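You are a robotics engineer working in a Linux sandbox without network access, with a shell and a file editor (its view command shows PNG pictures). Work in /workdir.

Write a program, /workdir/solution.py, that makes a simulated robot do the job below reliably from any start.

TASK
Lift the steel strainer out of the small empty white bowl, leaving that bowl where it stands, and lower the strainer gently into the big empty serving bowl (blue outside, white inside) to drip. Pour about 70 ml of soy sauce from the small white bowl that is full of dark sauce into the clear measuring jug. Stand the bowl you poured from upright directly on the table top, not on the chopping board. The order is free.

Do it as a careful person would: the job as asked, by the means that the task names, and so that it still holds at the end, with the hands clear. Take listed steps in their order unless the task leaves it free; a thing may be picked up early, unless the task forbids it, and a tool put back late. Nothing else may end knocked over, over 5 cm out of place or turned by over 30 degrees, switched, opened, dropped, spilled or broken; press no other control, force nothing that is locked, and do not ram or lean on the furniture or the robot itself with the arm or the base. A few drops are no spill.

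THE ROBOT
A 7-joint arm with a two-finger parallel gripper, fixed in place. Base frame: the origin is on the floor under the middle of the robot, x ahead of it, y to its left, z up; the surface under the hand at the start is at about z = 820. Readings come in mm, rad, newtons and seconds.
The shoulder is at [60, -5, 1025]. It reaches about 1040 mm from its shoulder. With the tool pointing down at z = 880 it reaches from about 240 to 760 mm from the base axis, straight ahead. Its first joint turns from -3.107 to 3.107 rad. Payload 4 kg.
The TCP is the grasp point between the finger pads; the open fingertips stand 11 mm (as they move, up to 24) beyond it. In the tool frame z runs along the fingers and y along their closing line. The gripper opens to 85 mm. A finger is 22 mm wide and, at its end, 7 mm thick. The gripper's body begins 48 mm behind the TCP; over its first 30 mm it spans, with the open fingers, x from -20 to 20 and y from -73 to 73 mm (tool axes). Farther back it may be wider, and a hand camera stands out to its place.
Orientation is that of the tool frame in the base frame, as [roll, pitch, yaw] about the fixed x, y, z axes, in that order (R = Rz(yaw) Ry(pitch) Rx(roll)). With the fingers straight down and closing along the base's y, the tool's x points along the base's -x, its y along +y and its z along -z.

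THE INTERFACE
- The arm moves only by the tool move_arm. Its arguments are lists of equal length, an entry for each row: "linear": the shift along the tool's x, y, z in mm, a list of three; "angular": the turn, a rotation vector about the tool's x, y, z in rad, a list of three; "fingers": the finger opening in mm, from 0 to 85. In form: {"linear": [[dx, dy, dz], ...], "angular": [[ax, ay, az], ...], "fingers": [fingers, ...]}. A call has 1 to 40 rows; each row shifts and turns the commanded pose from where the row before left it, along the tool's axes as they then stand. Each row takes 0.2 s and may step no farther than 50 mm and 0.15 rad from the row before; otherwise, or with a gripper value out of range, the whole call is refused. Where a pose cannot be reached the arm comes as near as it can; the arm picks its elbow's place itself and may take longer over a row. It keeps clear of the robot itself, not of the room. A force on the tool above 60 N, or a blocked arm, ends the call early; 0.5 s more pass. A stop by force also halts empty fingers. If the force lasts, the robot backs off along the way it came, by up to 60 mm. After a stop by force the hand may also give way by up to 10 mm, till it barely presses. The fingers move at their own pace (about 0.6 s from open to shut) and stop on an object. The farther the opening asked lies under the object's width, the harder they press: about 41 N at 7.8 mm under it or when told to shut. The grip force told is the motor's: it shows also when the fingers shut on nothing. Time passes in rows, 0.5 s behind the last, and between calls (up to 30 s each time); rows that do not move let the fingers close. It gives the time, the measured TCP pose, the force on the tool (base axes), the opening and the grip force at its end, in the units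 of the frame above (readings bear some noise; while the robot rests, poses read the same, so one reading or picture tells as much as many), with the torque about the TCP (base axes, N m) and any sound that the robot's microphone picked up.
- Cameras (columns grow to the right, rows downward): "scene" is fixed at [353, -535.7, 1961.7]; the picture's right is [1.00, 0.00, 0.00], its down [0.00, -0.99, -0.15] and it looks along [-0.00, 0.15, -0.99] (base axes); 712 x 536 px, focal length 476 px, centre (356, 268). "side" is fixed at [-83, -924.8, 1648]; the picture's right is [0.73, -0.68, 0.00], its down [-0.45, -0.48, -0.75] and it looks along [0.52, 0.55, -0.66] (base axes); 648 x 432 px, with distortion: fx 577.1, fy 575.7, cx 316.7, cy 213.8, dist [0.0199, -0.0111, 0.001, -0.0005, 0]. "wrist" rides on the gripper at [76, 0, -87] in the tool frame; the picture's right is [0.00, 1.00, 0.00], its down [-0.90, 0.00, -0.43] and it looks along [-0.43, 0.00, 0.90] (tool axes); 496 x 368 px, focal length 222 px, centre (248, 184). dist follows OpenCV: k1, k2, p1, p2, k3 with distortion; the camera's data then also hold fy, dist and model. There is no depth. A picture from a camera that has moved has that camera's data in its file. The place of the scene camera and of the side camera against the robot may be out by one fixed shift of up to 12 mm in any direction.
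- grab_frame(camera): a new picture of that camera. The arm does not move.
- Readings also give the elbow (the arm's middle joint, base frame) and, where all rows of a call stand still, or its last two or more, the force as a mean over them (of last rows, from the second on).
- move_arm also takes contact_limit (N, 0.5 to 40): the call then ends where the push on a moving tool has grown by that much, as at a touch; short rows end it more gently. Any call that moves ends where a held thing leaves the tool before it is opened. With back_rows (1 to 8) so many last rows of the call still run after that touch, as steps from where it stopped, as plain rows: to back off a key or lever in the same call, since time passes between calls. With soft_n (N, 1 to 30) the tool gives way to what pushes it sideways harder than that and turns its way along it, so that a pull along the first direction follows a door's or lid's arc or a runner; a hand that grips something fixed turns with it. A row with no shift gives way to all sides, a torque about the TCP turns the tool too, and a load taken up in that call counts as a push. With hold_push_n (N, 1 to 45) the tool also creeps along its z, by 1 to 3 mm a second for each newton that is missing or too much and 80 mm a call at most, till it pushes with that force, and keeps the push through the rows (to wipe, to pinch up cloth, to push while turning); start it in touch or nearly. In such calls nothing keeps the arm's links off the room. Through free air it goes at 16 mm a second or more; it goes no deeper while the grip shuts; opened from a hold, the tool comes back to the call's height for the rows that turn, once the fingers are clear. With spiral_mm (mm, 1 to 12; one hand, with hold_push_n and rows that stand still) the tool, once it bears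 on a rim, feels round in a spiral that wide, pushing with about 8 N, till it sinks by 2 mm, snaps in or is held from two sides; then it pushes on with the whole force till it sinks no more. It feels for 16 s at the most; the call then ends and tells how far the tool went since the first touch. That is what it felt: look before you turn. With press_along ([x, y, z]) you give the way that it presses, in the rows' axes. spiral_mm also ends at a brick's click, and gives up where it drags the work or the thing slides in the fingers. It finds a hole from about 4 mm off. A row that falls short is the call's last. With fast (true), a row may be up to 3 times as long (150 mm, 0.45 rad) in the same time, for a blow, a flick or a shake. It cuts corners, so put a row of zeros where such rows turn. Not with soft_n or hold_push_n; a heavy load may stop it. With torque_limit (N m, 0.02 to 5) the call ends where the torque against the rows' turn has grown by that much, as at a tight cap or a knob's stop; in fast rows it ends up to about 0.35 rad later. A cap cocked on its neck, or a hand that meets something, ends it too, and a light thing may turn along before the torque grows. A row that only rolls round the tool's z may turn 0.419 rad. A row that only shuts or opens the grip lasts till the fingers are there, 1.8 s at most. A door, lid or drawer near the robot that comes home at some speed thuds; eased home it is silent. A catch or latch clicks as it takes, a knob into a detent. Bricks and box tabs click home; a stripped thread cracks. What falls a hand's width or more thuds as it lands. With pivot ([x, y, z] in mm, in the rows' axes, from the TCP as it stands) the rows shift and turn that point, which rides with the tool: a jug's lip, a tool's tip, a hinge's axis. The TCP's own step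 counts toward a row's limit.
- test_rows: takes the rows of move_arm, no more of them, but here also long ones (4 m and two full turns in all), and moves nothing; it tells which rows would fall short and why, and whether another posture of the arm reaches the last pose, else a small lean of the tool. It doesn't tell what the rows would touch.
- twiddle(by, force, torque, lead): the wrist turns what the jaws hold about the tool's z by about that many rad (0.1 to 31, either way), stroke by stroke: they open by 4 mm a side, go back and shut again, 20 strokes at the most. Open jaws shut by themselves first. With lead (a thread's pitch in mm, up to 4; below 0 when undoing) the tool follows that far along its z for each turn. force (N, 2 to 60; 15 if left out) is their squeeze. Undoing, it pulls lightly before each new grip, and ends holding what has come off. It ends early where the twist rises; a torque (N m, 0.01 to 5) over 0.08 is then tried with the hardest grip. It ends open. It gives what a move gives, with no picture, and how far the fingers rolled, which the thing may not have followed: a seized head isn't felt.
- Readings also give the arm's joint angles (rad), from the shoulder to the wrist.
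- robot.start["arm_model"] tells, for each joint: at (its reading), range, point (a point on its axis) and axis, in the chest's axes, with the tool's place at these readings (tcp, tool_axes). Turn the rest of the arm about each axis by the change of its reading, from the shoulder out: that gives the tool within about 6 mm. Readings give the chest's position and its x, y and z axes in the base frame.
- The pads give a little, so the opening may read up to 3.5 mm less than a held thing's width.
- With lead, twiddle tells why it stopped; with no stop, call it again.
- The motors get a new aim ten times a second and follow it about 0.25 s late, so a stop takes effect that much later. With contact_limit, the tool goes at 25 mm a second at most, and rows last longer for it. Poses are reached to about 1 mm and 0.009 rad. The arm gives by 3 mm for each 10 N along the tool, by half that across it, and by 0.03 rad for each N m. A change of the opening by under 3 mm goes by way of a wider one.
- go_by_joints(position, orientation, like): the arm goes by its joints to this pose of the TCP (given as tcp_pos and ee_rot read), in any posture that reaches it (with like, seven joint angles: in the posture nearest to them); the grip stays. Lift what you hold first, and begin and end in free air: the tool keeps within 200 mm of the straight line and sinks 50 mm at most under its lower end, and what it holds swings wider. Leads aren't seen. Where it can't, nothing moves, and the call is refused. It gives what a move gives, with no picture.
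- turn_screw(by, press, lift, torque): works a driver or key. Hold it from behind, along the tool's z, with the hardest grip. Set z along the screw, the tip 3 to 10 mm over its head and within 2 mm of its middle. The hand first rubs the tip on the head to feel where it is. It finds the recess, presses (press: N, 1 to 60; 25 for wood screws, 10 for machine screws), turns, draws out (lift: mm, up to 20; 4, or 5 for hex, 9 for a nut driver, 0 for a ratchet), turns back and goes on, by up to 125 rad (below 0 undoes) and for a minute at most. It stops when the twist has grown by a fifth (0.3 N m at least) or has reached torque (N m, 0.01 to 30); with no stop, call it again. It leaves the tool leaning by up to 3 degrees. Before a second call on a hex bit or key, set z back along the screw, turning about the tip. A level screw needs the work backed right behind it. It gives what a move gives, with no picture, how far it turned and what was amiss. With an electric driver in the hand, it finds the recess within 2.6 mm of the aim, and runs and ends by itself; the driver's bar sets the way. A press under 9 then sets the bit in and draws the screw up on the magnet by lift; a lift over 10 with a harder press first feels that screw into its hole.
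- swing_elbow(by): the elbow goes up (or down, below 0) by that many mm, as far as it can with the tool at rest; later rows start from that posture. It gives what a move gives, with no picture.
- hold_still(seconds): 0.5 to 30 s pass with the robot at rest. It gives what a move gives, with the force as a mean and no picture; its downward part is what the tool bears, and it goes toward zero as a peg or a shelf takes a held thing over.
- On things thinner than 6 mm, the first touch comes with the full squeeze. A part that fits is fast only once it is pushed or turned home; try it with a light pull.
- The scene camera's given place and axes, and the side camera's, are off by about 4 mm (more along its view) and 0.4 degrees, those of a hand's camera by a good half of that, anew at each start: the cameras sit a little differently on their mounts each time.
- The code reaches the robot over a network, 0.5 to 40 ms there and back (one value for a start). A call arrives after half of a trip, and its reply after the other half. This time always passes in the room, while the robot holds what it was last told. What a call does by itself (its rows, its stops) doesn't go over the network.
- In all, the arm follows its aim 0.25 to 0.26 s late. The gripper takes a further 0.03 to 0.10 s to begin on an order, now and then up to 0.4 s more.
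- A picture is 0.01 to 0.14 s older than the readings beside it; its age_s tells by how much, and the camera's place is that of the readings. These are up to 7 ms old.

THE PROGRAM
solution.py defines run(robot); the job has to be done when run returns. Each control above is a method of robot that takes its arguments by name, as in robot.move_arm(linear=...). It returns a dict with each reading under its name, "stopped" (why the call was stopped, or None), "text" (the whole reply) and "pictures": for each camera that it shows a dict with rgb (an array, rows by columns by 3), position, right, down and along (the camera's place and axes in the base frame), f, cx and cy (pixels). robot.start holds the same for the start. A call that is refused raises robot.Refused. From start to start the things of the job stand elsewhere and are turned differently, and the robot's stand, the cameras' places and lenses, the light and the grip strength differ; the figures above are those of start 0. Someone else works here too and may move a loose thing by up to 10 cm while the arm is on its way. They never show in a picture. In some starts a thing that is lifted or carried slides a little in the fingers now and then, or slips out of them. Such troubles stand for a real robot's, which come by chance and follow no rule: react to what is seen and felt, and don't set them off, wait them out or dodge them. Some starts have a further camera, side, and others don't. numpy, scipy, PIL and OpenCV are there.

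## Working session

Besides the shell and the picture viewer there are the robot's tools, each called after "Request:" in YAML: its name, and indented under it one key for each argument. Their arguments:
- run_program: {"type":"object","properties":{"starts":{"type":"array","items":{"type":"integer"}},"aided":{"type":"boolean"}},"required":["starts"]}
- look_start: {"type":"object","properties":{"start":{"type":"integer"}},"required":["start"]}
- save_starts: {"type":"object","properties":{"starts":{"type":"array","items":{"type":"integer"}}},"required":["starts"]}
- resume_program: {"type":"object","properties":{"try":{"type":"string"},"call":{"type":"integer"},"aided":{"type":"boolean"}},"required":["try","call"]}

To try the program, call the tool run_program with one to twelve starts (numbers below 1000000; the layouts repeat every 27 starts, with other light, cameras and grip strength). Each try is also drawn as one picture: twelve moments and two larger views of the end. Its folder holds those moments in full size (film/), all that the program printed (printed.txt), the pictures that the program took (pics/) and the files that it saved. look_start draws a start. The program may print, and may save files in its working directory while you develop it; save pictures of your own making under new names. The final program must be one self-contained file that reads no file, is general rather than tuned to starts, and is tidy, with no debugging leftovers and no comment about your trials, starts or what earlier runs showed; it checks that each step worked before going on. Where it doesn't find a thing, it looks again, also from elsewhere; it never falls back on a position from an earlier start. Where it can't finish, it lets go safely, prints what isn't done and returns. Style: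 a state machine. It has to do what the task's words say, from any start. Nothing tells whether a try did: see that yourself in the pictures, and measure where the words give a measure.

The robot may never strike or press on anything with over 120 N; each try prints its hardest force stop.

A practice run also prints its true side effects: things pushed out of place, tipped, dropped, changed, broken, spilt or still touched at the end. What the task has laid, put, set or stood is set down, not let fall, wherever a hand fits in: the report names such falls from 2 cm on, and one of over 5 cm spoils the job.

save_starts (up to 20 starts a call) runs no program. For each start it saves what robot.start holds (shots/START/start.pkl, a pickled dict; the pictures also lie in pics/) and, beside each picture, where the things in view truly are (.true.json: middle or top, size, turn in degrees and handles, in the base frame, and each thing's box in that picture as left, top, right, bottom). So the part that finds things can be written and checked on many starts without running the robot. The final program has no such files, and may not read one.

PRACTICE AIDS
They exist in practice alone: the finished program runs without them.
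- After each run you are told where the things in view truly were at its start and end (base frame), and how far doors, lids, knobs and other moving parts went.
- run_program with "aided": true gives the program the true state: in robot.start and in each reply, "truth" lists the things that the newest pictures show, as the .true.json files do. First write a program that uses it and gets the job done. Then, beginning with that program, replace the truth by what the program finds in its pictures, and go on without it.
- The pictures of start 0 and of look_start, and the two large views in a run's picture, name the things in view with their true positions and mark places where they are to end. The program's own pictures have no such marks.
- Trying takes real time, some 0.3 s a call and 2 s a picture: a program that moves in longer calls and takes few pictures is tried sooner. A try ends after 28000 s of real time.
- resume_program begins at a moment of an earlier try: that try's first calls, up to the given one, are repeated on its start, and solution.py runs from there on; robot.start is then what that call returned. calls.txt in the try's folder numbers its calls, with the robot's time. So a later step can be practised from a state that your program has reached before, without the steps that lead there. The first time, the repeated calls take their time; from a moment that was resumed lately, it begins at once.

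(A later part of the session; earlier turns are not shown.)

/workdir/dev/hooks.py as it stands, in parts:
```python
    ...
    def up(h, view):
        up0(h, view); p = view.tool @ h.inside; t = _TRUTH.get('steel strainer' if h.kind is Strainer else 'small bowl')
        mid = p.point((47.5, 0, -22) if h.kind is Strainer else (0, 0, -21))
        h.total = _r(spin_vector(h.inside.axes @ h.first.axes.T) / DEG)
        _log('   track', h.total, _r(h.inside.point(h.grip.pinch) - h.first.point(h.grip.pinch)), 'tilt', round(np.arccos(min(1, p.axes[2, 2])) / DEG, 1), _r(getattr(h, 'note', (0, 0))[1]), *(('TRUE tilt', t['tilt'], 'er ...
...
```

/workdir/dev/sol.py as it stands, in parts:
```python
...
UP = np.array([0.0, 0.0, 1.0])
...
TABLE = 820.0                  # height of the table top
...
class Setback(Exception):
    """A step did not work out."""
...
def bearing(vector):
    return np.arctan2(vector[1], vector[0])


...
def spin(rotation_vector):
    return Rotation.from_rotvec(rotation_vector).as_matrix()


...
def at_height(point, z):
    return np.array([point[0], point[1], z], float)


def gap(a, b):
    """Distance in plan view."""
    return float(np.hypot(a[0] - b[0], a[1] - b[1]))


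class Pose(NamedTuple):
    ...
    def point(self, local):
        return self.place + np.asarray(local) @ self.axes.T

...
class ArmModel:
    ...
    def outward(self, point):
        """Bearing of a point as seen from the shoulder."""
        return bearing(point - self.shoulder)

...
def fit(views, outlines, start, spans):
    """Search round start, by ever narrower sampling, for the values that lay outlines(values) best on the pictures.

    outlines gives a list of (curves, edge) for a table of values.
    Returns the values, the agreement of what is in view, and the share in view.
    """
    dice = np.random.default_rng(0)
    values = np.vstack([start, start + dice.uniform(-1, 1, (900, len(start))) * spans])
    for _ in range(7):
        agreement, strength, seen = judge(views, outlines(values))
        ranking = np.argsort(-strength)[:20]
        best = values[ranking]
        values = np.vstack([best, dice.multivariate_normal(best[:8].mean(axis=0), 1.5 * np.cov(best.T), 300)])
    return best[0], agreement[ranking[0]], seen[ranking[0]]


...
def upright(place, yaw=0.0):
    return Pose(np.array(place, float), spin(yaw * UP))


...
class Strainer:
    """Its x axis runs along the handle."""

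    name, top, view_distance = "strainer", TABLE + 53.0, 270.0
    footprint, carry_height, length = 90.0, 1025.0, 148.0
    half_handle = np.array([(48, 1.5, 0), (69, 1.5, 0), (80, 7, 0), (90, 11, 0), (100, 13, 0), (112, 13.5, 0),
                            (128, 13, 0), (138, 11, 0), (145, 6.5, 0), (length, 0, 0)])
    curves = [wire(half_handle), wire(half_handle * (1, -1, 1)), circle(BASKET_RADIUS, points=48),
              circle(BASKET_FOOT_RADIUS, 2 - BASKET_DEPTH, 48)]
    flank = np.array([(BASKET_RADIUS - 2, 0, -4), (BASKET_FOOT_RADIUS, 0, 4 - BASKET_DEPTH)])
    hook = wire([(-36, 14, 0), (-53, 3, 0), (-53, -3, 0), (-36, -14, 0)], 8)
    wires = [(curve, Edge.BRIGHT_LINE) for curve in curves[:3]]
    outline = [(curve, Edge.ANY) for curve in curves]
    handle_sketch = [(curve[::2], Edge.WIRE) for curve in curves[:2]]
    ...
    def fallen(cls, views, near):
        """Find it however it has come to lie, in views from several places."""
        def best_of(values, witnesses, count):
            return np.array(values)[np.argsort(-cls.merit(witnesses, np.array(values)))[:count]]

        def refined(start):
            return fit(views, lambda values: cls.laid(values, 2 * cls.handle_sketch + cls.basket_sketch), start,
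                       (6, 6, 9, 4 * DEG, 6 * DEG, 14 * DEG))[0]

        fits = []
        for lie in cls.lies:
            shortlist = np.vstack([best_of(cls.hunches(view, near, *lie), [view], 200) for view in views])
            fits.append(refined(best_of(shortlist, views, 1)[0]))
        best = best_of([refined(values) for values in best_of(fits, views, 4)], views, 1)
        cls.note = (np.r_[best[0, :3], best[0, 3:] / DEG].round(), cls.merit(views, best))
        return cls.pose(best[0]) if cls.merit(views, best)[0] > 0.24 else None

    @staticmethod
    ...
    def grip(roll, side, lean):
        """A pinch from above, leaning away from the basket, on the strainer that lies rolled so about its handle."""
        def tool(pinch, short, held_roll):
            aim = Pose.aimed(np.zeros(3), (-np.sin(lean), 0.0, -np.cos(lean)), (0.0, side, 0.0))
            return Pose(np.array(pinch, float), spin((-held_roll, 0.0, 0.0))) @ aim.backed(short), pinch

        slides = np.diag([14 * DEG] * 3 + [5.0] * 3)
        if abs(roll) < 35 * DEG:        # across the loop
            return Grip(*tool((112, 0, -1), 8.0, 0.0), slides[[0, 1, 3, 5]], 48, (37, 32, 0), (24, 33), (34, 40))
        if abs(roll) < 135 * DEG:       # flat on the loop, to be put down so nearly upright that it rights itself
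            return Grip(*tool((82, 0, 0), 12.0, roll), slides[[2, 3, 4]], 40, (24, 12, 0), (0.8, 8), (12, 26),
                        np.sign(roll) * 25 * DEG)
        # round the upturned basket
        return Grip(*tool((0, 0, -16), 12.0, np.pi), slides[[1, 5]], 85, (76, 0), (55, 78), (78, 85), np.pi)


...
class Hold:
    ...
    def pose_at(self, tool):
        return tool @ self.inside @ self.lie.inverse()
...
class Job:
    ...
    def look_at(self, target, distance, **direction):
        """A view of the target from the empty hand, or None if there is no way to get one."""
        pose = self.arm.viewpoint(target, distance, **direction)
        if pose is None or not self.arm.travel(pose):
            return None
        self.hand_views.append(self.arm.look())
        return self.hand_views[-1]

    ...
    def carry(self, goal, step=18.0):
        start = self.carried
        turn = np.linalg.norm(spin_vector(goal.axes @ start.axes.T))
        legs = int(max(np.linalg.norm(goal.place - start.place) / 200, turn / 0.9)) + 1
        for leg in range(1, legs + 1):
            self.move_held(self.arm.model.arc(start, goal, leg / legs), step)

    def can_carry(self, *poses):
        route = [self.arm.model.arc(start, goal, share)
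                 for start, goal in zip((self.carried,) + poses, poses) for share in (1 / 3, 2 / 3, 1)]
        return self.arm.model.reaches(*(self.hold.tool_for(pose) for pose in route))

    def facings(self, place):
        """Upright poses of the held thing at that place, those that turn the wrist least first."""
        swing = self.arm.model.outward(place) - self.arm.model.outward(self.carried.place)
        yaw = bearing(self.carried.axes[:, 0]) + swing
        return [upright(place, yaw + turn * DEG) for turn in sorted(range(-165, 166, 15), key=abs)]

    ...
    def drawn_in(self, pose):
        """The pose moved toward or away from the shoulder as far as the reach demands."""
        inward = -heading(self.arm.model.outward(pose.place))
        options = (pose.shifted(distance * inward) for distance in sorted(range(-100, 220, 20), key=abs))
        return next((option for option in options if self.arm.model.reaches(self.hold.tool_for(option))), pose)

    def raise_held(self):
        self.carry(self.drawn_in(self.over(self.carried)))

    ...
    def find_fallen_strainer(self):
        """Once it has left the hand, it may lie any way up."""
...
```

```bash
cd /workdir; cat src/e_map.py src/f_job.py
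```

```text
# ---------------------------------------------------------------- the table

def plain_mask(view):
    """Greyish regions without edges: table, board, plate, floor."""
    smooth = cv2.GaussianBlur(view.rgb, (0, 0), 1.2) + 10
    logs = np.log(smooth)
    slope = np.hypot(cv2.Sobel(logs, -1, 1, 0), cv2.Sobel(logs, -1, 0, 1)).mean(axis=2) / 8
    limit = max(0.011, 3.5 * np.percentile(slope[view.usable > 0], 20))
    plain = (slope < limit) & (smooth.min(axis=2) > 0.65 * smooth.max(axis=2)) & (view.usable > 0)
    return cv2.morphologyEx(plain.astype(np.uint8), cv2.MORPH_OPEN, cv2.getStructuringElement(cv2.MORPH_ELLIPSE, (7, 7)))


class TableMap:
    """How high things may stand on each cell and where the top is bare, from the hand camera's views."""

    TALLEST = 200.0
    # Balls (x, y, z, radius) in tool axes that enclose the hand.
    HAND = np.array([(0, 20, 8, 15), (0, -20, 8, 15), (0, 33, -28, 20), (0, -33, -28, 20), (0, 52, -68, 22),
                     (0, -52, -68, 22), (0, 0, -75, 40), (80, 0, -100, 25), (-43, 0, -100, 26), (0, 0, -130, 45),
                     (55, 22, -160, 32), (55, -22, -160, 32), (0, 0, -200, 50), (0, 0, -270, 55)], float)

    def __init__(self, views, standing):
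        """standing: (place, radius) of upright cylinders known to be there, with place on top of each."""
        corners = np.array([place for place, _ in standing])
        self.grid = Grid(corners.mean(axis=0), 640.0, 5.0)
        points = self.grid.points
        self.tops = np.full(points.shape[:2], TABLE + self.TALLEST)
        self.bare = np.zeros(points.shape[:2], bool)
        between = np.zeros(points.shape[:2], np.uint8)
        cells = ((corners - points[0, 0])[:, :2] / self.grid.cell).astype(np.int32)
        cv2.fillConvexPoly(between, cv2.convexHull(cells), 1)
        self.covered = np.any([self.grid.within(place, radius) for place, radius in standing], axis=0)
        self.between = between > 0
        colours = [self.add(view) for view in views]
        self.colour = np.median([colour for colour in colours if colour is not None] or [np.ones(3)], axis=0)
        self.bare &= ~self.covered & (ndimage.distance_transform_edt(~self.between) * self.grid.cell < 200)
        for place, radius in sorted(standing, key=lambda cylinder: cylinder[0][2]):
            self.tops[self.grid.within(place, radius)] = place[2]

    def add(self, view):
        """Clear all that the view looks through. Returns the table's colour in it, if it shows the table."""
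        _, regions, stats, _ = cv2.connectedComponentsWithStats(plain_mask(view))
        open_view = (regions > 0) & (stats[regions, cv2.CC_STAT_AREA] > 1500)
        for z in TABLE + np.arange(0.0, self.TALLEST, 10.0):
            clear = view.sample(open_view, view.project(self.grid.points + z * UP)) > 0.99
            self.tops[clear] = np.minimum(self.tops[clear], z)
        pixels = view.project(self.grid.points + TABLE * UP)
        region = cv2.remap(regions.astype(np.float32), pixels, None, cv2.INTER_NEAREST).astype(int)
        counts = np.bincount(region[self.between & ~self.covered], minlength=2)
        top = region == 1 + counts[1:].argmax()
        if top.sum() * self.grid.cell ** 2 < 70000:
            return None
        colours = view.sample(cv2.GaussianBlur(view.rgb, (0, 0), 2), pixels) + 1
        colour = np.median(colours[top], axis=0)
        self.bare |= top & (np.abs(np.log(colours[..., 0] / colours[..., 2] * colour[2] / colour[0])) < 0.08)
        return colour

    def clearance(self, tool, ignoring):
        """The least distance from the hand to anything but the thing at ignoring."""
        others = ~self.grid.within(ignoring, BOWL_RADIUS + 15) & self.grid.within(tool.place, 280.0) & (self.tops > TABLE + 15)
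        balls = tool.point(self.HAND[:, :3])[:, None]
        aside = np.linalg.norm(balls[..., :2] - self.grid.points[others][:, :2], axis=-1)
        above = np.maximum(balls[..., 2] - self.tops[others], 0.0)
        return np.min(np.hypot(aside, above) - self.HAND[:, 3:], initial=100.0)

    def free_places(self, radius, near):
        """Bare places for a thing of that radius, the roomy and near ones first."""
        room = (ndimage.distance_transform_edt(self.bare) * self.grid.cell - radius)[::5, ::5]
        score = np.minimum(room, 45.0) - 0.06 * self.grid.distances(near)[::5, ::5]
        return self.grid.points[::5, ::5][room > 10][np.argsort(-score[room > 10])]


# ---------------------------------------------------------------- the job

class Job:
    """The state machine. A state does one step, checks it and returns the next state; a Setback leads to recover."""

    ATTEMPTS = 5
    SURVEYS = [((45, 0, -45), 66), ((-70, -23, 23, 70), 78), ((-60, -20, 20, 60), 56)]    # bearings, dip

    def __init__(self, robot):
        self.arm = Arm(robot)
        self.refused = robot.Refused
        self.fixed_cameras = [name for name in robot.start["pictures"] if name != "wrist"]
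        scene = View(robot.start["pictures"]["scene"]).camera
        aim = scene.place + scene.axes[:, 2] * (TABLE - scene.place[2]) / scene.axes[2, 2]
        self.table_bearing = self.arm.model.outward(aim)
        self.overview = []            # the views of the latest survey
        self.hand_views = []          # all views from the empty hand
        self.known = {}               # for each kind, where it was seen last
        self.attempts = {Strainer: 0, SauceBowl: 0}
        self.hold = None
        self.picked_from = None       # where the held thing stood
        self.carried = None           # where it is meant to be now
        self.unfit_places = []
        self.poured = 0.0
        self.pour_tilt = 14 * DEG     # up to this tilt nothing leaves the bowl
        self.load = None              # the weight of the bowl with all its sauce, in ml of sauce
        self.target = None
        self.emptied = []
        self.setbacks = self.jug_doubts = 0
        self.strainer_astray = self.strainer_placed = self.pour_over = self.sauce_in_jug = self.bowl_placed = False

    def run(self):
        state = self.choose
        while state:
            try:
                state = state()
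            except (Setback, self.refused) as setback:
                print(f"{state.__name__}: {setback}")
                state = self.recover

    # ------------------------------------------------------------ looking

    def look_at(self, target, distance, **direction):
        """A view of the target from the empty hand, or None if there is no way to get one."""
        pose = self.arm.viewpoint(target, distance, **direction)
        if pose is None or not self.arm.travel(pose):
            return None
        self.hand_views.append(self.arm.look())
        return self.hand_views[-1]

    def survey(self, bearings, dip):
        self.overview = []
        for offset in bearings:
            target = at_height(self.arm.model.shoulder + 640 * heading(self.table_bearing + offset * DEG), TABLE)
            view = self.look_at(target, 600.0, dip=dip * DEG)
            self.overview += [view] if view else []
            if offset in (bearings[0], bearings[-1]):
                self.overview += [self.arm.look(camera) for camera in self.fixed_cameras]

    def guesses(self, kind):
        """Places to look for a thing at: where it was, then what ever wider surveys suggest."""
        if kind in self.known:
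            yield self.known.pop(kind).place
            self.overview = []
        grid = Grid(self.arm.model.shoulder + 400 * heading(self.table_bearing), 750.0, 2.5)
        for bearings, dip in self.SURVEYS:
            if not self.overview:
                self.survey(bearings, dip)
            yield from likely_places(kind, self.overview, grid, 3)
            self.overview = []

    def locate(self, kind):
        """Find a thing and measure it from close above. Returns its pose and that view."""
        for guess in self.guesses(kind):
            for _ in range(3):
                view = self.look_at(guess, kind.view_distance)
                pose = view and spot(kind, view, guess)
                if not pose:
                    break
                if gap(pose.place, guess) < 45:
                    self.known[kind] = pose
                    return pose, view
                guess = pose.place
        self.attempts[Strainer if kind in (Strainer, ServingBowl) else SauceBowl] += 1
        raise Setback(f"the {kind.name} is not found")

    def table_map(self):
        radii = {Jug: 102.0, ServingBowl: SERVING_RADIUS + 5, Pot: POT_RADIUS + 5, SauceBowl: BOWL_RADIUS + 4}
        standing = [(self.known[kind].place, radius) for kind, radius in radii.items() if kind in self.known]
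        return TableMap(self.hand_views, standing + [(pose.place, BOWL_RADIUS + 4) for pose in self.emptied])

    # ------------------------------------------------------------ handling

    def seize(self, kind, pose, grip):
        """Take a standing thing, with a last look at it on the way down."""
        self.arm.grip(grip.opening)
        if not self.arm.travel((pose @ grip.tool).backed(120)):
            raise Setback(f"the arm finds no way to the {kind.name}")
        self.arm.glide((pose @ grip.tool).backed(40), step=8.0, contact_limit=5.0)
        pose = kind.confirm(self.arm.look(), pose)
        if not pose:
            raise Setback(f"the {kind.name} is no longer where it was")
        tips = (pose @ grip.tool).backed(-FINGERTIP).place
        pose = pose.shifted(max(0.0, TABLE + BOARD + 4 - tips[2]) * UP)
        if self.arm.feel(pose @ grip.tool, 3.0, 4.0):
            raise Setback(f"the fingers met something on their way to the {kind.name}")
        self.arm.grip(*grip.closing)
        if not grip.widths[0] < self.arm.width < grip.widths[1]:
            raise Setback(f"the fingers did not close on the {kind.name} as they should")
        self.hold = Hold(kind, grip, self.arm.look())
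        self.picked_from = self.carried = self.hold.pose_at(self.arm.pose)

    def check_hold(self):
        if self.arm.width < EMPTY_WIDTH:
            raise Setback(f"the {self.hold.kind.name} left the fingers")

    def move_held(self, pose, step, turn=0.06):
        """One smooth move of the held thing, and a look at how it sits in the fingers afterwards."""
        self.arm.glide(self.hold.tool_for(pose), step, turn, pivot=self.hold.inside.place)
        self.carried = pose
        self.check_hold()
        self.hold.update(self.arm.look())

    def carry(self, goal, step=18.0):
        start = self.carried
        turn = np.linalg.norm(spin_vector(goal.axes @ start.axes.T))
        legs = int(max(np.linalg.norm(goal.place - start.place) / 200, turn / 0.9)) + 1
        for leg in range(1, legs + 1):
            self.move_held(self.arm.model.arc(start, goal, leg / legs), step)

    def can_carry(self, *poses):
        route = [self.arm.model.arc(start, goal, share)
                 for start, goal in zip((self.carried,) + poses, poses) for share in (1 / 3, 2 / 3, 1)]
        return self.arm.model.reaches(*(self.hold.tool_for(pose) for pose in route))

    def facings(self, place):
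        """Upright poses of the held thing at that place, those that turn the wrist least first."""
        swing = self.arm.model.outward(place) - self.arm.model.outward(self.carried.place)
        yaw = bearing(self.carried.axes[:, 0]) + swing
        return [upright(place, yaw + turn * DEG) for turn in sorted(range(-165, 166, 15), key=abs)]

    def over(self, pose, back=0.0):
        """Upright at the carrying height over the pose; set back, the hand camera sees the place past the thing."""
        camera_side = heading(bearing(self.hold.tool_for(pose).axes[:, 0]))
        place = at_height(pose.place, self.hold.kind.carry_height) - back * camera_side
        return upright(place, bearing(pose.axes[:, 0]))

    def drawn_in(self, pose):
        """The pose moved toward or away from the shoulder as far as the reach demands."""
        inward = -heading(self.arm.model.outward(pose.place))
        options = (pose.shifted(distance * inward) for distance in sorted(range(-100, 220, 20), key=abs))
        return next((option for option in options if self.arm.model.reaches(self.hold.tool_for(option))), pose)

    def raise_held(self):
        self.carry(self.drawn_in(self.over(self.carried)))

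    def lower(self, pose, firm):
        """Lower the held thing to the pose; a firm thing must be felt to land there."""
        self.carry(pose.shifted(45 * UP))
        self.move_held(pose.shifted(20 * UP), 5.0)
        for depth, force, tolerance in ((6, 2.5, 8), (16, 4.0, 18)):
            touched = self.arm.feel(self.hold.tool_for(pose.shifted(-depth * UP)), 1.2, force)
            self.check_hold()
            self.carried = Pose(self.hold.pose_at(self.arm.pose).place, pose.axes)
            if not firm or (touched and self.carried.place[2] < pose.place[2] + tolerance):
                return
        raise Setback(f"the {self.hold.kind.name} did not land where it should")

    def part_with(self):
        """Note where the thing that was held is to be looked for."""
        kind, place = self.hold.kind, self.hold.pose_at(self.arm.pose).place
        self.known[kind] = upright(at_height(place, kind.top))
        self.strainer_astray |= kind is Strainer
        self.hold = None

    def let_go(self):
        self.arm.grip(*self.hold.grip.release)
        self.part_with()
        self.arm.glide(self.arm.pose.backed(45), step=7.0)
        self.arm.rise()

    def weigh(self, repeats):
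        """How many ml of sauce the held load weighs as much as."""
        weight = np.mean([self.arm.weight() for _ in range(repeats)])
        self.check_hold()
        return weight / SAUCE_N_PER_ML

    # ------------------------------------------------------------ states: the course of the job

    def choose(self):
        """The strainer first; but if it has gone astray, the sauce bowl is first taken out of its way."""
        parts = [(Strainer, not self.strainer_placed, self.find_strainer),
                 (SauceBowl, not (self.pour_over and self.bowl_placed), self.find_bowl)]
        for kind, unfinished, state in parts[::-1] if self.strainer_astray else parts:
            if unfinished and self.attempts[kind] < self.ATTEMPTS:
                self.attempts[kind] += 1
                self.arm.grip(30)
                return state
        return self.finish

    def recover(self):
        """Put down what is still held, or get the empty hand clear."""
        self.setbacks += 1
        if self.setbacks > 4 * self.ATTEMPTS:
            return self.give_up if self.setbacks == 4 * self.ATTEMPTS + 1 else self.report
        if self.hold and self.arm.width > EMPTY_WIDTH:
            self.carried = Pose(self.hold.pose_at(self.arm.pose).place, self.carried.axes)
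            return self.put_down
        if self.hold:
            self.part_with()
        else:
            self.arm.grip(max(30.0, self.arm.width + 12) if self.arm.opening < 20 else self.arm.opening)
        if self.arm.pose.place[2] < TABLE + 120:
            self.arm.follow(self.arm.path(self.arm.pose.backed(45), 7.0))
        self.arm.rise()
        return self.choose

    def finish(self):
        self.arm.rise()
        return self.report

    def report(self):
        for finished, part in ((self.strainer_placed, "the strainer is not in the serving bowl"),
                               (self.sauce_in_jug, f"the pour is not as asked: about {self.poured:.0f} ml left the bowl"),
                               (self.bowl_placed, "the sauce bowl has not been stood on the table top")):
            if not finished:
                print("Not done:", part)
        if self.strainer_placed and self.sauce_in_jug and self.bowl_placed:
            print(f"Done; about {self.poured:.0f} ml poured.")

    # ------------------------------------------------------------ states: the strainer

    def find_strainer(self):
        serving, view = self.locate(ServingBowl)
        self.strainer_placed = Strainer.lies_in(view, serving.place)
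        if self.strainer_placed:
            return self.choose
        if self.strainer_astray:
            return self.find_fallen_strainer
        strainer, view = self.locate(Strainer)
        pot = spot(Pot, view, strainer.place, 220.0)
        if pot:
            self.known[Pot] = pot
        return self.grip_strainer

    def find_fallen_strainer(self):
        """Once it has left the hand, it may lie any way up."""
        near = at_height(self.known[Strainer].place, TABLE + 30)
        for _ in range(2):
            offsets = np.array([(-10, -110, 0), (-50, 0, 0), (-10, 110, 0)]) @ spin(-self.arm.model.outward(near) * UP)
            views = [view for view in (self.look_at(near + offset, 300.0) for offset in offsets) if view]
            pose = Strainer.fallen(views, near) if len(views) > 1 else None
            self.note = Strainer.note
            if not pose:
                self.strainer_astray = False
                raise Setback("the strainer is not near where it left the hand")
            middle = at_height(pose.point((50.0, 0.0, 0.0)), near[2])
            if gap(middle, near) < 60:
                break
            near = middle
        self.known[Strainer] = pose
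        self.strainer_placed = gap(pose.place, self.known[ServingBowl].place) < 80
        return self.choose if self.strainer_placed else self.grip_strainer

    def grip_strainer(self):
        pose = self.known[Strainer]
        roll = np.arctan2(pose.axes[2, 1], pose.axes[2, 2])
        if 35 * DEG <= abs(roll) < 135 * DEG:       # the fingers will stand the loop on edge
            roll, pose = np.sign(roll) * np.pi / 2, pose.turned((np.sign(roll) * np.pi / 2 - roll) * pose.axes[:, 0], pose.place)
        for side, lean in itertools.product((1, -1), (13, 25, 0, -15) if abs(roll) < 35 * DEG else (0, -13, 13)):
            grip = Strainer.grip(roll, side, lean * DEG)
            tool = pose @ grip.tool
            if self.arm.model.reaches(tool, tool.backed(120), self.arm.above(tool.backed(120))):
                self.emptied = self.emptied or [pose]
                self.seize(Strainer, pose, grip)
                return self.lift_strainer
        raise Setback("the strainer's handle is out of reach")

    def lift_strainer(self):
        """Straight up, unless the pot's flange overhangs the basket: then out from under it once clear of the bowl."""
        start, away, overlap = self.carried, np.zeros(3), 0.0
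        if Pot in self.known:
            away = heading(bearing(start.place - self.known[Pot].place))
            overlap = POT_RADIUS + BASKET_RADIUS - gap(start.place, self.known[Pot].place)
        if overlap > -8:
            route = [(3, 20), (10, 34), (13, 45), (overlap + 22, 47)]
        else:
            route = [(0, 20), (0, 50)]
        for aside, up in route:
            self.move_held(start.shifted(aside * away + up * UP), 7.0)
        self.carry(self.drawn_in(Pose(at_height(self.carried.place, Strainer.carry_height), start.axes)))
        return self.put_down if 0 < abs(self.hold.grip.roll) < np.pi else self.carry_strainer

    def resting_poses(self, serving):
        """Poses in the serving bowl with the basket on its floor and the handle against its side."""
        floor = at_height(serving.place, TABLE + SERVING_FLOOR + max(self.hold.depth, 36.0) + 6)
        for pose in self.facings(floor):
            pose = pose.shifted(-27 * pose.axes[:, 0])
            yield pose.turned(-12 * DEG * pose.axes[:, 1], pose.place - self.hold.depth * UP)

    def carry_strainer(self):
        for _ in range(4):
            serving = self.known[ServingBowl]
            routes = ((self.over(pose), pose) for pose in self.resting_poses(serving))
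            over, resting = next((route for route in routes if self.can_carry(*route)), (None, None))
            if over is None:
                raise Setback("the serving bowl is out of reach")
            self.carry(over)
            seen = self.sight(ServingBowl)
            if not seen:
                break
            if gap(seen.place, serving.place) < 15:
                self.target = resting.shifted(seen.place - serving.place)
                return self.lower_strainer
        raise Setback("the serving bowl is not where it was")

    def sight(self, kind):
        """Look for a thing anew while the hand is full: with the hand camera, else with the fixed ones."""
        for camera in ["wrist"] + self.fixed_cameras:
            view = self.arm.look(camera)
            pose = spot(kind, self.hold.hide_in(view) if camera == "wrist" else view, self.known[kind].place)
            if pose and (camera == "wrist" or gap(pose.place, self.known[kind].place) > 30):
                self.known[kind] = pose
                return pose
        return None

    def lower_strainer(self):
        self.lower(self.target, firm=False)
        self.let_go()
        return self.check_strainer

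    def check_strainer(self):
        serving, view = self.locate(ServingBowl)
        self.strainer_placed = Strainer.lies_in(view, serving.place)
        return self.choose

    # ------------------------------------------------------------ states: the sauce

    def find_bowl(self):
        if not self.pour_over:
            self.locate(Jug)
        bowl, _ = self.locate(SauceBowl)
        for aside in (-50, 50):
            self.look_at(bowl.place, 380.0, dip=62 * DEG, aside=aside * DEG)
        return self.grip_bowl

    def grip_bowl(self):
        """Pinch the bowl's wall where the hand has most room."""
        bowl, view = self.locate(SauceBowl)
        table = self.table_map()
        lip = TABLE + BOWL_HEIGHT + BOARD * SauceBowl.on_board(view, bowl.place, table.colour)
        home = self.arm.model.outward(bowl.place) + np.pi
        options = []
        for turn, side, lean in itertools.product(range(-135, 136, 15), (1, -1), (0, -12, 12, -24, 24)):
            pose, grip = upright(at_height(bowl.place, lip), home + turn * DEG), SauceBowl.grip(side, lean * DEG)
            room = min(table.clearance((pose @ grip.tool).backed(back), bowl.place) for back in (0, 60, 120))
            options.append((min(room, 25.0) - 0.4 * abs(lean) - 0.04 * abs(turn) + 0.01 * room, pose, grip))
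        for score, pose, grip in sorted(options, key=lambda option: -option[0]):
            tool = pose @ grip.tool
            if self.arm.model.reaches(tool.shifted(70 * UP), tool, tool.backed(120), self.arm.above(tool.backed(120))):
                self.seize(SauceBowl, pose, grip)
                self.bowl_placed, self.load = False, None
                return self.lift_bowl
        raise Setback("the sauce bowl is out of reach")

    def lift_bowl(self):
        start = self.carried
        self.move_held(start.shifted(10 * UP), 3.0)
        self.move_held(start.shifted(70 * UP), 10.0)
        self.raise_held()
        return self.put_down if self.pour_over else self.carry_to_jug

    @staticmethod
    def pouring(jug, yaw, tilt):
        """The bowl's pose with its far lip over the middle of the jug, as low as that tilt lets it be."""
        lip = jug.place + (BOWL_HEIGHT + 20 - 40 * min(tilt, 0.6)) * UP
        pose = upright(lip + BOWL_RADIUS * heading(yaw), yaw)
        return pose.turned(-tilt * pose.axes[:, 1], lip)

    def carry_to_jug(self):
        """Go over the jug, looking at it on the way in."""
        for distance in (70, 70, 160, 70, -20, 70):
            jug = self.known[Jug]
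            for facing in self.facings(jug.place):
                yaw = bearing(facing.axes[:, 0])
                ready = self.pouring(jug, yaw, 0.0)
                if self.can_carry(self.over(ready, distance), ready, self.pouring(jug, yaw, 42 * DEG)):
                    break
            else:
                continue
            self.carry(self.over(ready, distance))
            if self.load is None:
                self.load = self.weigh(3) + self.poured
            seen = self.sight(Jug)
            if seen and gap(seen.place, jug.place) < 20:
                self.carry(self.pouring(seen, yaw, 0.0), 14.0)
                return self.pour
        raise Setback("the jug is not where it was, or out of reach")

    def pour(self):
        """Tilt in stages, weighing what is left in the bowl, until the amount has gone."""
        jug, yaw = self.known[Jug], bearing(self.carried.axes[:, 0])
        self.move_held(self.pouring(jug, yaw, self.pour_tilt - 4 * DEG), 8.0, 0.04)
        while self.poured < POUR_ML - POUR_SLACK_ML and self.pour_tilt < 55 * DEG:
            rest = (POUR_ML - self.poured) / ML_PER_RAD
            stage = rest if rest < 9.5 * DEG else rest - 6.5 * DEG
            if not Jug.still_at(self.hold.hide_in(self.arm.look()), jug.place) and self.jug_doubts < 3:
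                self.jug_doubts += 1
                self.move_held(self.pouring(jug, yaw, 0.0), 8.0, 0.04)
                return self.carry_to_jug
            self.pour_tilt += stage
            # A stop short of the full tilt lets a slide in the fingers be made up for.
            for tilt in self.pour_tilt - np.array([3.5 * DEG, 0.0] if stage > 4.5 * DEG else [0.0]):
                self.move_held(self.pouring(jug, yaw, tilt), 6.0, 0.015)
            self.pour_tilt = max(self.pour_tilt, np.arccos(self.hold.pose_at(self.arm.measured).axes[2, 2]))
            self.arm.wait(4)
            self.poured = self.load - self.weigh(2)
        self.pour_over = True
        self.move_held(self.pouring(jug, yaw, 0.0), 8.0, 0.04)
        self.arm.wait(3)
        return self.put_down

    # ------------------------------------------------------------ states: putting down

    def landings(self):
        """Poses on bare table top that the held thing can be brought to with room for the hand, the best first."""
        kind, table = self.hold.kind, self.table_map()
        for needed in (20.0, 5.0):
            for place in table.free_places(kind.footprint, self.carried.place):
                if any(gap(place, unfit) < kind.footprint for unfit in self.unfit_places):
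                    continue
                for pose in self.facings(at_height(place, TABLE + self.hold.depth)):
                    if (table.clearance(self.hold.tool_for(pose), place) > needed
                            and self.can_carry(self.over(pose, 70), self.over(pose), pose)):
                        yield pose
                        break

    def put_down(self):
        """Stand the held thing on bare table top, once a look shows that the place is still free."""
        self.raise_held()
        for pose in self.landings():
            self.unfit_places.append(pose.place)
            self.carry(self.over(pose, 70))
            view = self.hold.hide_in(self.arm.look())
            self.note = share_of(view, plain_mask(view), at_height(pose.place, TABLE), (10, 25, 40, 55)), pose.place
            if share_of(view, plain_mask(view), at_height(pose.place, TABLE), (10, 25, 40, 55)) > 0.85:
                self.carry(self.over(pose))
                self.lower(pose, firm=self.hold.kind is SauceBowl)
                self.unfit_places.pop()
                return self.release
        return self.put_back

    def put_back(self):
        self.carry(self.drawn_in(self.over(self.picked_from)))
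        self.lower(self.picked_from, firm=False)
        return self.release

    def release(self):
        kind = self.hold.kind
        self.let_go()
        return self.check_bowl if kind is SauceBowl and self.pour_over else self.choose

    def give_up(self):
        """Lower whatever is still held till it rests, and let go."""
        if self.hold and self.arm.width > EMPTY_WIDTH:
            self.arm.feel(self.arm.pose.shifted((TABLE + self.hold.depth - 10 - self.carried.place[2]) * UP), 4.0, 3.0)
            self.arm.grip(*self.hold.grip.release)
        self.arm.follow(self.arm.path(self.arm.above(self.arm.pose), 15.0))
        return self.report

    def check_bowl(self):
        colour = self.table_map().colour
        bowl, view = self.locate(SauceBowl)
        self.bowl_placed = not SauceBowl.on_board(view, bowl.place, colour)
        return self.check_jug

    def check_jug(self):
        view = self.look_at(self.known[Jug].place, Jug.view_distance)
        jug = view and spot(Jug, view, self.known[Jug].place)
        self.sauce_in_jug = bool(jug) and Jug.holds_sauce(view, jug.place) and abs(self.poured - POUR_ML) < 12
        return self.choose


def run(robot):
    Job(robot).run()
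```

```bash
cd /workdir; cat dev/hooks.py dev/exp_drop.py; ls runs | tail -30; ls dev
```

```text
# ================= practice harness (not part of the final program)
import pickle as _pk, builtins as _b, time as _t
_LOG = open('log.txt', 'w'); _VIEWS = []; _TRUTH = {}; _OUT = []
np.set_printoptions(precision=2, suppress=True, linewidth=200)
def _log(*a): _b.print(*a, file=_LOG, flush=True)
def print(*a): _log('PRINT', *a); _OUT.append(' '.join(map(str, a)))
def _r(x): return np.round(np.array(x, float), 2).tolist()
_plain_run = run
def run(robot):
    job = Job(robot); arm = job.arm; cur = ['']
    def note_truth(r):
        for t in r.get('truth', []):
            n = t['name']
            if n == 'small bowl':
                if 'home' in _TRUTH and gap(t['centre'], _TRUTH['home']) < 75: n = 'empty bowl'
            if n == 'steel strainer': _TRUTH.setdefault('home', t['centre'])
            _TRUTH[n] = t
    for _ in range(2): note_truth(robot.start)
    for name in ('move_arm', 'go_by_joints', 'hold_still', 'grab_frame'):
        def wrapf(f, name=name):
            def g(**kw):
                try: r = f(**kw)
                except robot.Refused as e: _log('  REFUSED', name, e); raise
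                note_truth(r)
                if name == 'grab_frame':
                    _VIEWS.append(dict(pic=r['pictures'][kw['camera']], tool=tuple(arm.measured) if kw['camera'] == 'wrist' else None, w=arm.width, state=cur[0], cam=kw['camera'], truth=dict(_TRUTH),
                                       inside=job.hold and tuple(job.hold.inside), offset=job.hold and job.hold.offset))
                    _log('  pic', len(_VIEWS) - 1, kw['camera'])
                else:
                    _log(' ', name[:4], r['t'], r['tcp_pos'], 'F', r.get('mean force', r['force']), 'w', r['width'], r['stopped'] or '', 'SHORT' if any(k.startswith('out of') for k in r) else '', _r(r['joint angles']))
                return r
            return g
        setattr(robot, name, wrapf(getattr(robot, name)))
    for K in (ServingBowl, Pot, Jug, SauceBowl, Strainer):
        def wm(K=K, f=K.measure):
            def g(view, guess):
                p = f(view, guess); _log('   measure', K.name, _r(guess[:2]), '->', p and (_r(p.place[:2]), round(bearing(p.axes[:, 0]) / DEG, 1)), _r(getattr(K, 'note', ())))
                return p
            return g
        K.measure = staticmethod(wm())
    sc = Strainer.confirm
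    def conf(view, pose):
        r = sc(view, pose); _log('   confirm', _r(Strainer.note)); return r
    Strainer.confirm = staticmethod(conf)
    sa = Jug.still_at
    def still(view, place):
        r = sa(view, place); _log('   still', round(float(Jug.note), 2)); return r
    Jug.still_at = staticmethod(still)
    up0 = Hold.update; in0 = Hold.__init__
    def init(h, *a):
        in0(h, *a); h.first = h.inside; _log('   hold', _r(h.offset), round(h.first_agreement, 2))
    def up(h, view):
        up0(h, view); p = view.tool @ h.inside; t = _TRUTH.get('steel strainer' if h.kind is Strainer else 'small bowl')
        mid = p.point((47.5, 0, -22) if h.kind is Strainer else (0, 0, -21))
        h.total = _r(spin_vector(h.inside.axes @ h.first.axes.T) / DEG)
        _log('   track', h.total, _r(h.inside.point(h.grip.pinch) - h.first.point(h.grip.pinch)), 'tilt', round(np.arccos(min(1, p.axes[2, 2])) / DEG, 1), _r(getattr(h, 'note', (0, 0))[1]), *(('TRUE tilt', t['tilt'], 'err', np.round(mid - t['centre'])) if t else ()))
    Hold.update = up; Hold.__init__ = init
    for name in [n for n in vars(Job) if n in ('choose','recover','finish','report','find_strainer','grip_strainer','lift_strainer','carry_strainer','lower_strainer','check_strainer','find_bowl','grip_bowl','lift_bowl','carry_to_jug','pour','put_down','check_bowl','check_jug','find_fallen_strainer','put_back','release','give_up','weigh','let_go')]:
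        def ws(f, name=name):
            def g(*a):
                if name not in ('watch_jug', 'weigh', 'let_go'): cur[0] = name; _log('STATE', name, arm.reading['t'])
                if name == 'let_go' and np.abs(job.hold.total).max() > 3: _OUT.append(f'slid {job.hold.kind.name} {job.hold.total}')
                job.note = None
                try: r = f(*a)
                finally:
                    if job.note is not None: _log('   note', name, job.note); job.note = None
                if name == 'weigh': _log('   weigh', (30 * a[0],), round(r, 1), 'tilt', round(job.pour_tilt / DEG, 1), 'load', job.load)
                if name in ('find_strainer', 'check_strainer', 'check_bowl'): _log('   notes', getattr(Strainer, 'rough', ''), _r(SauceBowl.note) if hasattr(SauceBowl, 'note') else '')
                return r
            g.__name__ = name
            return g
        setattr(job, name, ws(getattr(job, name)))
    try: job.run()
    finally:
        _pk.dump(_VIEWS, open('views.pkl', 'wb'))
        _b.print(' | '.join(_OUT), f'tilt {job.pour_tilt / DEG:.1f}')

import random as _rnd
_mh = Job.move_held
def _move_held(self, pose, step, turn=0.06):
    if self.hold.kind is Strainer and not getattr(self, 'dropped', 0) and pose.place[2] > 1000:
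        self.dropped = 1
        path = self.arm.path(self.hold.tool_for(pose), step, turn, pivot=self.hold.inside.place)
        k = _rnd.randrange(1, 4)
        self.arm.follow(path[:k]); at = (self.arm.pose @ self.hold.inside).place
        self.arm.opening = _rnd.choice([29.5, 30.5, 31.5]); self.arm.follow((path[k:] + [path[-1]] * 6)[:6]); self.arm.grip(36); self.arm.wait(2); self.arm.grip(0)
        self.arm.look('scene'); t = _TRUTH['steel strainer']; print('dropped', t['centre'], 'tilt', t['tilt'])
        raise Setback('drop')
    _mh(self, pose, step, turn)
Job.move_held = _move_held
_i0 = Job.__init__
def _init(self, robot): _i0(self, robot); self.pour_over = self.bowl_placed = self.sauce_in_jug = True
Job.__init__ = _init
def _finish(self):
    self.look_at(at_height(self.arm.model.shoulder + 640 * heading(self.table_bearing), TABLE + 900), 300.0, dip=-10 * DEG); return self.report
023_start137
023_start138
023_start139
023_start140
023_start141
023_start142
023_start143
023_start144
023_start145
023_start146
023_start147
023_start148
024_start0
024_start1
024_start11
024_start12
024_start13
024_start17
024_start2
024_start27
024_start28
024_start38
024_start4
024_start6
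025_start0
025_start1
025_start13
025_start28
025_start38
025_start6
base0.py
build.sh
common.py
ev1.py
ev10.py
ev11.py
ev12.py
ev2.py
ev3.py
ev4.py
ev5.py
ev6.py
ev7.py
ev8.py
ev9.py
exp_bowl.py
exp_coll2.py
exp_collect.py
exp_dens.py
exp_drop.py
exp_hand.py
exp_pour.py
exp_str.py
hooks.py
kin0.py
lab.py
last_solution.py
lib0.py
pours.py
sc0.png
sc1.png
sc2.png
sc3.png
sc4.png
sd.png
sol.py
t.png
t2.png
t3.png
v1.py
v2.py
v3.py
v4.py
v5.py
v6.py
v7.py
v8.py
v9.py
```

```bash
cd /workdir; python3 - <<'E'
import re
def sub(path, old, new, count=1):
    s = open(path).read()
    assert s.count(old) >= 1, (path, old)
    open(path, 'w').write(s.replace(old, new, count))

sub('src/c_view.py', """        values = np.vstack([best, dice.multivariate_normal(best[:8].mean(axis=0), 1.5 * np.cov(best.T), 300)])
""", """        drawn = dice.multivariate_normal(best[:8].mean(axis=0), 1.5 * np.atleast_2d(np.cov(best.T)), 300)
        values = np.vstack([best, start + np.clip(drawn - start, -1.4 * np.array(spans), 1.4 * np.array(spans))])
""")
sub('src/d_things.py', """        return cls.pose(best[0]) if cls.merit(views, best)[0] > 0.24 else None
""", """        return cls.pose(best[0]), cls.merit(views, best)[0]
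""")
sub('src/d_things.py', '''"""Find it however it has come to lie, in views from several places."""''', '''"""Its likeliest pose however it has come to lie, from views of several places, and the merit of that."""''')
sub('src/d_things.py', "12.0, roll), slides[[2, 3, 4]], 40,", "12.0, roll), np.zeros((1, 6)), 40,")
sub('src/f_job.py', """        kind, place = self.hold.kind, self.hold.pose_at(self.arm.pose).place
        self.known[kind] = upright(at_height(place, kind.top))
""", """        kind, pose = self.hold.kind, self.hold.pose_at(self.arm.pose)
        self.known[kind] = upright(at_height(pose.place, kind.top), bearing(pose.axes[:, 0]))
""")
s = open('src/f_job.py').read()
a = s.index("    def find_fallen_strainer"); b = s.index("    def grip_strainer")
s = s[:a] + '''    def find_fallen_strainer(self):
        """Once it has left the hand, it may lie any way up. Each round of looks centres on the last one's best guess."""
        pose = self.known[Strainer]
        for _ in range(3):
            near = at_height(pose.point(Strainer.middle), TABLE + 30)
            offsets = np.array([(-20, -110, 0), (-60, 0, 0), (-20, 110, 0)]) @ spin(-self.arm.model.outward(near) * UP)
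            views = [view for view in (self.look_at(near + offset, 300.0) for offset in offsets) if view]
            if len(views) < 2:
                break
            pose, merit = Strainer.fallen(views, near)
            self.note = Strainer.note
            if merit > 0.26 and gap(pose.point(Strainer.middle), near) < 50:
                self.known[Strainer] = pose
                self.strainer_placed = gap(pose.place, self.known[ServingBowl].place) < 80
                return self.choose if self.strainer_placed else self.grip_strainer
        self.strainer_astray = False
        raise Setback("the strainer is not near where it left the hand")

''' + s[b:]
s = s.replace('''    def raise_held(self):
        self.carry(self.drawn_in(self.over(self.carried)))
''', '''    def raise_held(self):
        """Up to the carrying height, turned and moved in or out only as far as the reach demands."""
        over = self.over(self.carried)
        options = (self.drawn_in(pose) for pose in self.facings(over.place))
        self.carry(next((pose for pose in options if self.can_carry(pose)), self.drawn_in(over)))
''')
open('src/f_job.py', 'w').write(s)
sub('src/d_things.py', "    footprint, carry_height, length = 90.0, 1025.0, 148.0\n", "    footprint, carry_height, length, middle = 90.0, 1025.0, 148.0, (50.0, 0.0, 0.0)\n")
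E
sh dev/build.sh; cat dev/sol.py dev/exp_drop.py dev/hooks.py > solution.py; cat dev/ev12.py | head -40
```

```text
from lab import *
from multiprocessing import Pool
np.set_printoptions(precision=2,suppress=True,linewidth=200)
S_=Strainer; A,B=Edge.ANY,Edge.BRIGHT_LINE
def cases():
    for s in (0,1,2,4,6,11,12,13,17,27,28,38): yield f'024_start{s}',(3,5)
    for s in (0,6,27,28,13): yield f'024_start{s}',(0,1,2)
    yield '023_start147',(0,3)
    for s in (2,6,10,12): yield f'021_start{s}',(-3,-1)
    yield '022_start17',(0,1,2)
    yield '017_start124',(24,68)
def load(run,idx):
    W=pickle.load(open(f'/workdir/runs/{run}/views.pkl','rb')); F=[d for d in W if d['state']=='find_fallen_strainer'] if run[:3] not in('021','017') else W
    ds=[F[i] for i in idx]; old=[d for d in W[:10] if d['state']=='find_strainer' and d['cam']=='wrist']
    return [V(d) for d in ds],[V(d) for d in old],ds[-1]['truth']['steel strainer']
c=[k[::2] for k in S_.curves]; fl=[wire(S_.flank,6),wire(S_.flank*(-1,1,1),6)]
def hunches(view,near,lie):
    roll,pitch,z=lie
    grid=Grid(near,230.,1.5); out=[]
    loop=Rotation.from_euler('YX',(pitch,roll),degrees=True).apply([(112,13.5,0),(112,-13.5,0)])
    for ahead,aside,up in loop:
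        field=grid.edges(view,z+up,Edge.WIRE); strong=np.abs(field)>0.35
        for turn in (-97,-90,-83,83,90,97):
            yaws=np.angle(field[strong])/2+turn*DEG
            places=grid.points[strong]+z*UP-ahead*heading(yaws)-aside*heading(yaws+np.pi/2)
            out.append(np.column_stack([places,yaws,np.tile((pitch*DEG,roll*DEG),(len(yaws),1))]))
    return np.vstack(out)
def pipeline(views,near,hk,old):
    handle=[(k,e) for k in c[:2] for e in hk]; basket=[(k,A) for k in c[2:]+fl+[S_.hook]]
    def merit(values,vs):
        h,b=(np.mean([v.trace(*o)[0] for v in vs for o in S_.laid(values,p)],axis=0) for p in (handle,basket))
        return np.sqrt(np.maximum(h,0)*np.maximum(b,0))
    def best_of(values,vs,n): return values[np.argsort(-merit(values,vs))[:n]]
    fits=[]
    for lie in S_.lies:
        short=np.vstack([best_of(hunches(v,near,lie)[:30000],[v],200) for v in views])
        fits.append(fit(views,lambda x:S_.laid(x,handle*2+basket),best_of(short,views,1)[0],(6,6,9,4*DEG,6*DEG,14*DEG))[0])
    fits=np.array([fit(views,lambda x:S_.laid(x,handle*2+basket),f,(4,4,6,2*DEG,4*DEG,10*DEG))[0] for f in best_of(np.array(fits),views,4)])
    return fits,merit(fits,views),merit(fits,old[-1:])
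def one(a):
```

Request:
run_program:
  starts: [0,1,13,38,27,28]
  aided: true

```text
start 0: the program ran to its end; ended at 307 s after 186 calls; force stops 0; side effects: none; picture: runs/026_start0/film.png
truly, at the start (base frame, mm): steel strainer middle [595.0, -447.0, 851.0], turned 142.0 degrees; serving bowl middle [379.0, -223.0, 870.0], turned -139.0 degrees; small bowl middle [519.0, -758.0, 841.0], turned 61.0 degrees; measuring jug middle [208.0, -435.0, 892.0], turned 89.0 degrees; work table top [587.0, -445.0, 820.0], turned -135.0 degrees
truly, at the end (base frame, mm): steel strainer middle [468.0, -436.0, 841.0], turned 146.0 degrees; serving bowl middle [378.0, -224.0, 870.0], turned -137.0 degrees; small bowl middle [519.0, -758.0, 841.0], turned 61.0 degrees; measuring jug middle [208.0, -435.0, 892.0], turned 89.0 degrees; work table top [587.0, -445.0, 820.0], turned -135.0 degrees; chopping board middle [575.0, -525.0, 822.0], turned 47.0 degrees; small bowl middle [630.0, -482.0, 845.0], turned 46.0 degrees; teaspoon middle [329.0, -675.0, 827.0], turned -35.0 degrees; aluminium pot middle [747.0, -397.0, 876.0], turned 47.0 degrees
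dropped [494.0, -476.0, 848.0] tilt 76 | lift_strainer: drop | grip_strainer: the fingers met something on their way to the strainer | grip_strainer: the fingers met something on their way to the strainer | grip_strainer: the fingers met something on their way to the strainer | Not done: the strainer is not in the serving bowl tilt 14.0

start 1: the program ran to its end; ended at 136 s after 91 calls; force stops 0; side effects: none; picture: runs/026_start1/film.png
truly, at the start (base frame, mm): steel strainer middle [631.0, -411.0, 851.0], turned 142.0 degrees; serving bowl middle [622.0, 45.0, 870.0], turned 45.0 degrees; small bowl middle [552.0, -579.0, 845.0], turned 65.0 degrees; measuring jug middle [265.0, -438.0, 892.0], turned 17.0 degrees; work table top [622.0, -410.0, 820.0], turned -135.0 degrees
truly, at the end (base frame, mm): steel strainer middle [606.0, 43.0, 860.0], turned -173.0 degrees; serving bowl middle [622.0, 45.0, 870.0], turned 45.0 degrees; small bowl middle [552.0, -579.0, 845.0], turned 65.0 degrees; measuring jug middle [265.0, -438.0, 892.0], turned 17.0 degrees; work table top [622.0, -410.0, 820.0], turned -135.0 degrees
dropped [590.0, -434.0, 889.0] tilt 0 | lift_strainer: drop | slid strainer [1.29, 3.23, 0.3] | Done; about 0 ml poured. tilt 14.0

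start 13: the program ran to its end; ended at 394 s after 246 calls; force stops 0; side effects: none; picture: runs/026_start13/film.png
truly, at the start (base frame, mm): steel strainer middle [631.0, -411.0, 851.0], turned 142.0 degrees; serving bowl middle [608.0, -85.0, 870.0], turned -135.0 degrees; small bowl middle [540.0, -569.0, 845.0], turned 46.0 degrees; measuring jug middle [188.0, -446.0, 892.0], turned -78.0 degrees; work table top [622.0, -410.0, 820.0], turned -135.0 degrees
truly, at the end (base frame, mm): steel strainer middle [555.0, -439.0, 848.0], turned 134.0 degrees; serving bowl middle [608.0, -85.0, 870.0], turned -135.0 degrees; small bowl middle [539.0, -569.0, 845.0], turned 46.0 degrees; measuring jug middle [188.0, -446.0, 892.0], turned -78.0 degrees; work table top [622.0, -410.0, 820.0], turned -135.0 degrees; chopping board middle [610.0, -490.0, 822.0], turned 47.0 degrees; small bowl middle [665.0, -446.0, 845.0], turned 46.0 degrees; aluminium pot middle [782.0, -361.0, 876.0], turned 47.0 degrees; teaspoon middle [364.0, -640.0, 827.0], turned -35.0 degrees
dropped [546.0, -450.0, 848.0] tilt 76 | lift_strainer: drop | Not done: the strainer is not in the serving bowl tilt 14.0

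start 38: the program ran to its end; ended at 390 s after 246 calls; force stops 0; side effects: none; picture: runs/026_start38/film.png
truly, at the start (base frame, mm): steel strainer middle [525.0, -376.0, 851.0], turned 142.0 degrees; serving bowl middle [401.0, -139.0, 870.0], turned -44.0 degrees; small bowl middle [412.0, -513.0, 845.0], turned -109.0 degrees; measuring jug middle [207.0, -359.0, 892.0], turned -101.0 degrees; work table top [516.0, -375.0, 820.0], turned -135.0 degrees
truly, at the end (base frame, mm): steel strainer middle [434.0, -403.0, 848.0], turned 131.0 degrees; serving bowl middle [401.0, -139.0, 870.0], turned -44.0 degrees; small bowl middle [404.0, -517.0, 845.0], turned -107.0 degrees; measuring jug middle [207.0, -359.0, 892.0], turned -101.0 degrees; work table top [516.0, -375.0, 820.0], turned -135.0 degrees; chopping board middle [504.0, -455.0, 822.0], turned 47.0 degrees; small bowl middle [559.0, -412.0, 845.0], turned 45.0 degrees; aluminium pot middle [676.0, -326.0, 876.0], turned 47.0 degrees; teaspoon middle [258.0, -605.0, 827.0], turned -35.0 degrees
dropped [432.0, -406.0, 848.0] tilt 76 | lift_strainer: drop | Not done: the strainer is not in the serving bowl tilt 14.0

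start 27: the program ran to its end; ended at 228 s after 149 calls; force stops 0; side effects: none; picture: runs/026_start27/film.png
truly, at the start (base frame, mm): steel strainer middle [595.0, -447.0, 851.0], turned 142.0 degrees; serving bowl middle [379.0, -223.0, 870.0], turned -139.0 degrees; small bowl middle [519.0, -758.0, 841.0], turned 61.0 degrees; measuring jug middle [208.0, -435.0, 892.0], turned 89.0 degrees; work table top [587.0, -445.0, 820.0], turned -135.0 degrees
truly, at the end (base frame, mm): steel strainer middle [362.0, -219.0, 861.0], turned 158.0 degrees; serving bowl middle [379.0, -223.0, 870.0], turned -139.0 degrees; small bowl middle [519.0, -758.0, 841.0], turned 61.0 degrees; measuring jug middle [208.0, -435.0, 892.0], turned 89.0 degrees; work table top [587.0, -445.0, 820.0], turned -135.0 degrees
dropped [497.0, -471.0, 848.0] tilt 76 | lift_strainer: drop | Done; about 0 ml poured. tilt 14.0

start 28: the program ran to its end; ended at 138 s after 91 calls; force stops 0; side effects: none; picture: runs/026_start28/film.png
truly, at the start (base frame, mm): steel strainer middle [631.0, -411.0, 851.0], turned 142.0 degrees; serving bowl middle [622.0, 45.0, 870.0], turned 45.0 degrees; small bowl middle [552.0, -579.0, 845.0], turned 65.0 degrees; measuring jug middle [265.0, -438.0, 892.0], turned 17.0 degrees; work table top [622.0, -410.0, 820.0], turned -135.0 degrees
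truly, at the end (base frame, mm): steel strainer middle [606.0, 42.0, 861.0], turned -172.0 degrees; serving bowl middle [622.0, 45.0, 870.0], turned 45.0 degrees; small bowl middle [552.0, -579.0, 845.0], turned 65.0 degrees; measuring jug middle [265.0, -438.0, 892.0], turned 17.0 degrees; work table top [622.0, -410.0, 820.0], turned -135.0 degrees
dropped [542.0, -435.0, 847.0] tilt 0 | lift_strainer: drop | Done; about 0 ml poured. tilt 14.0
```

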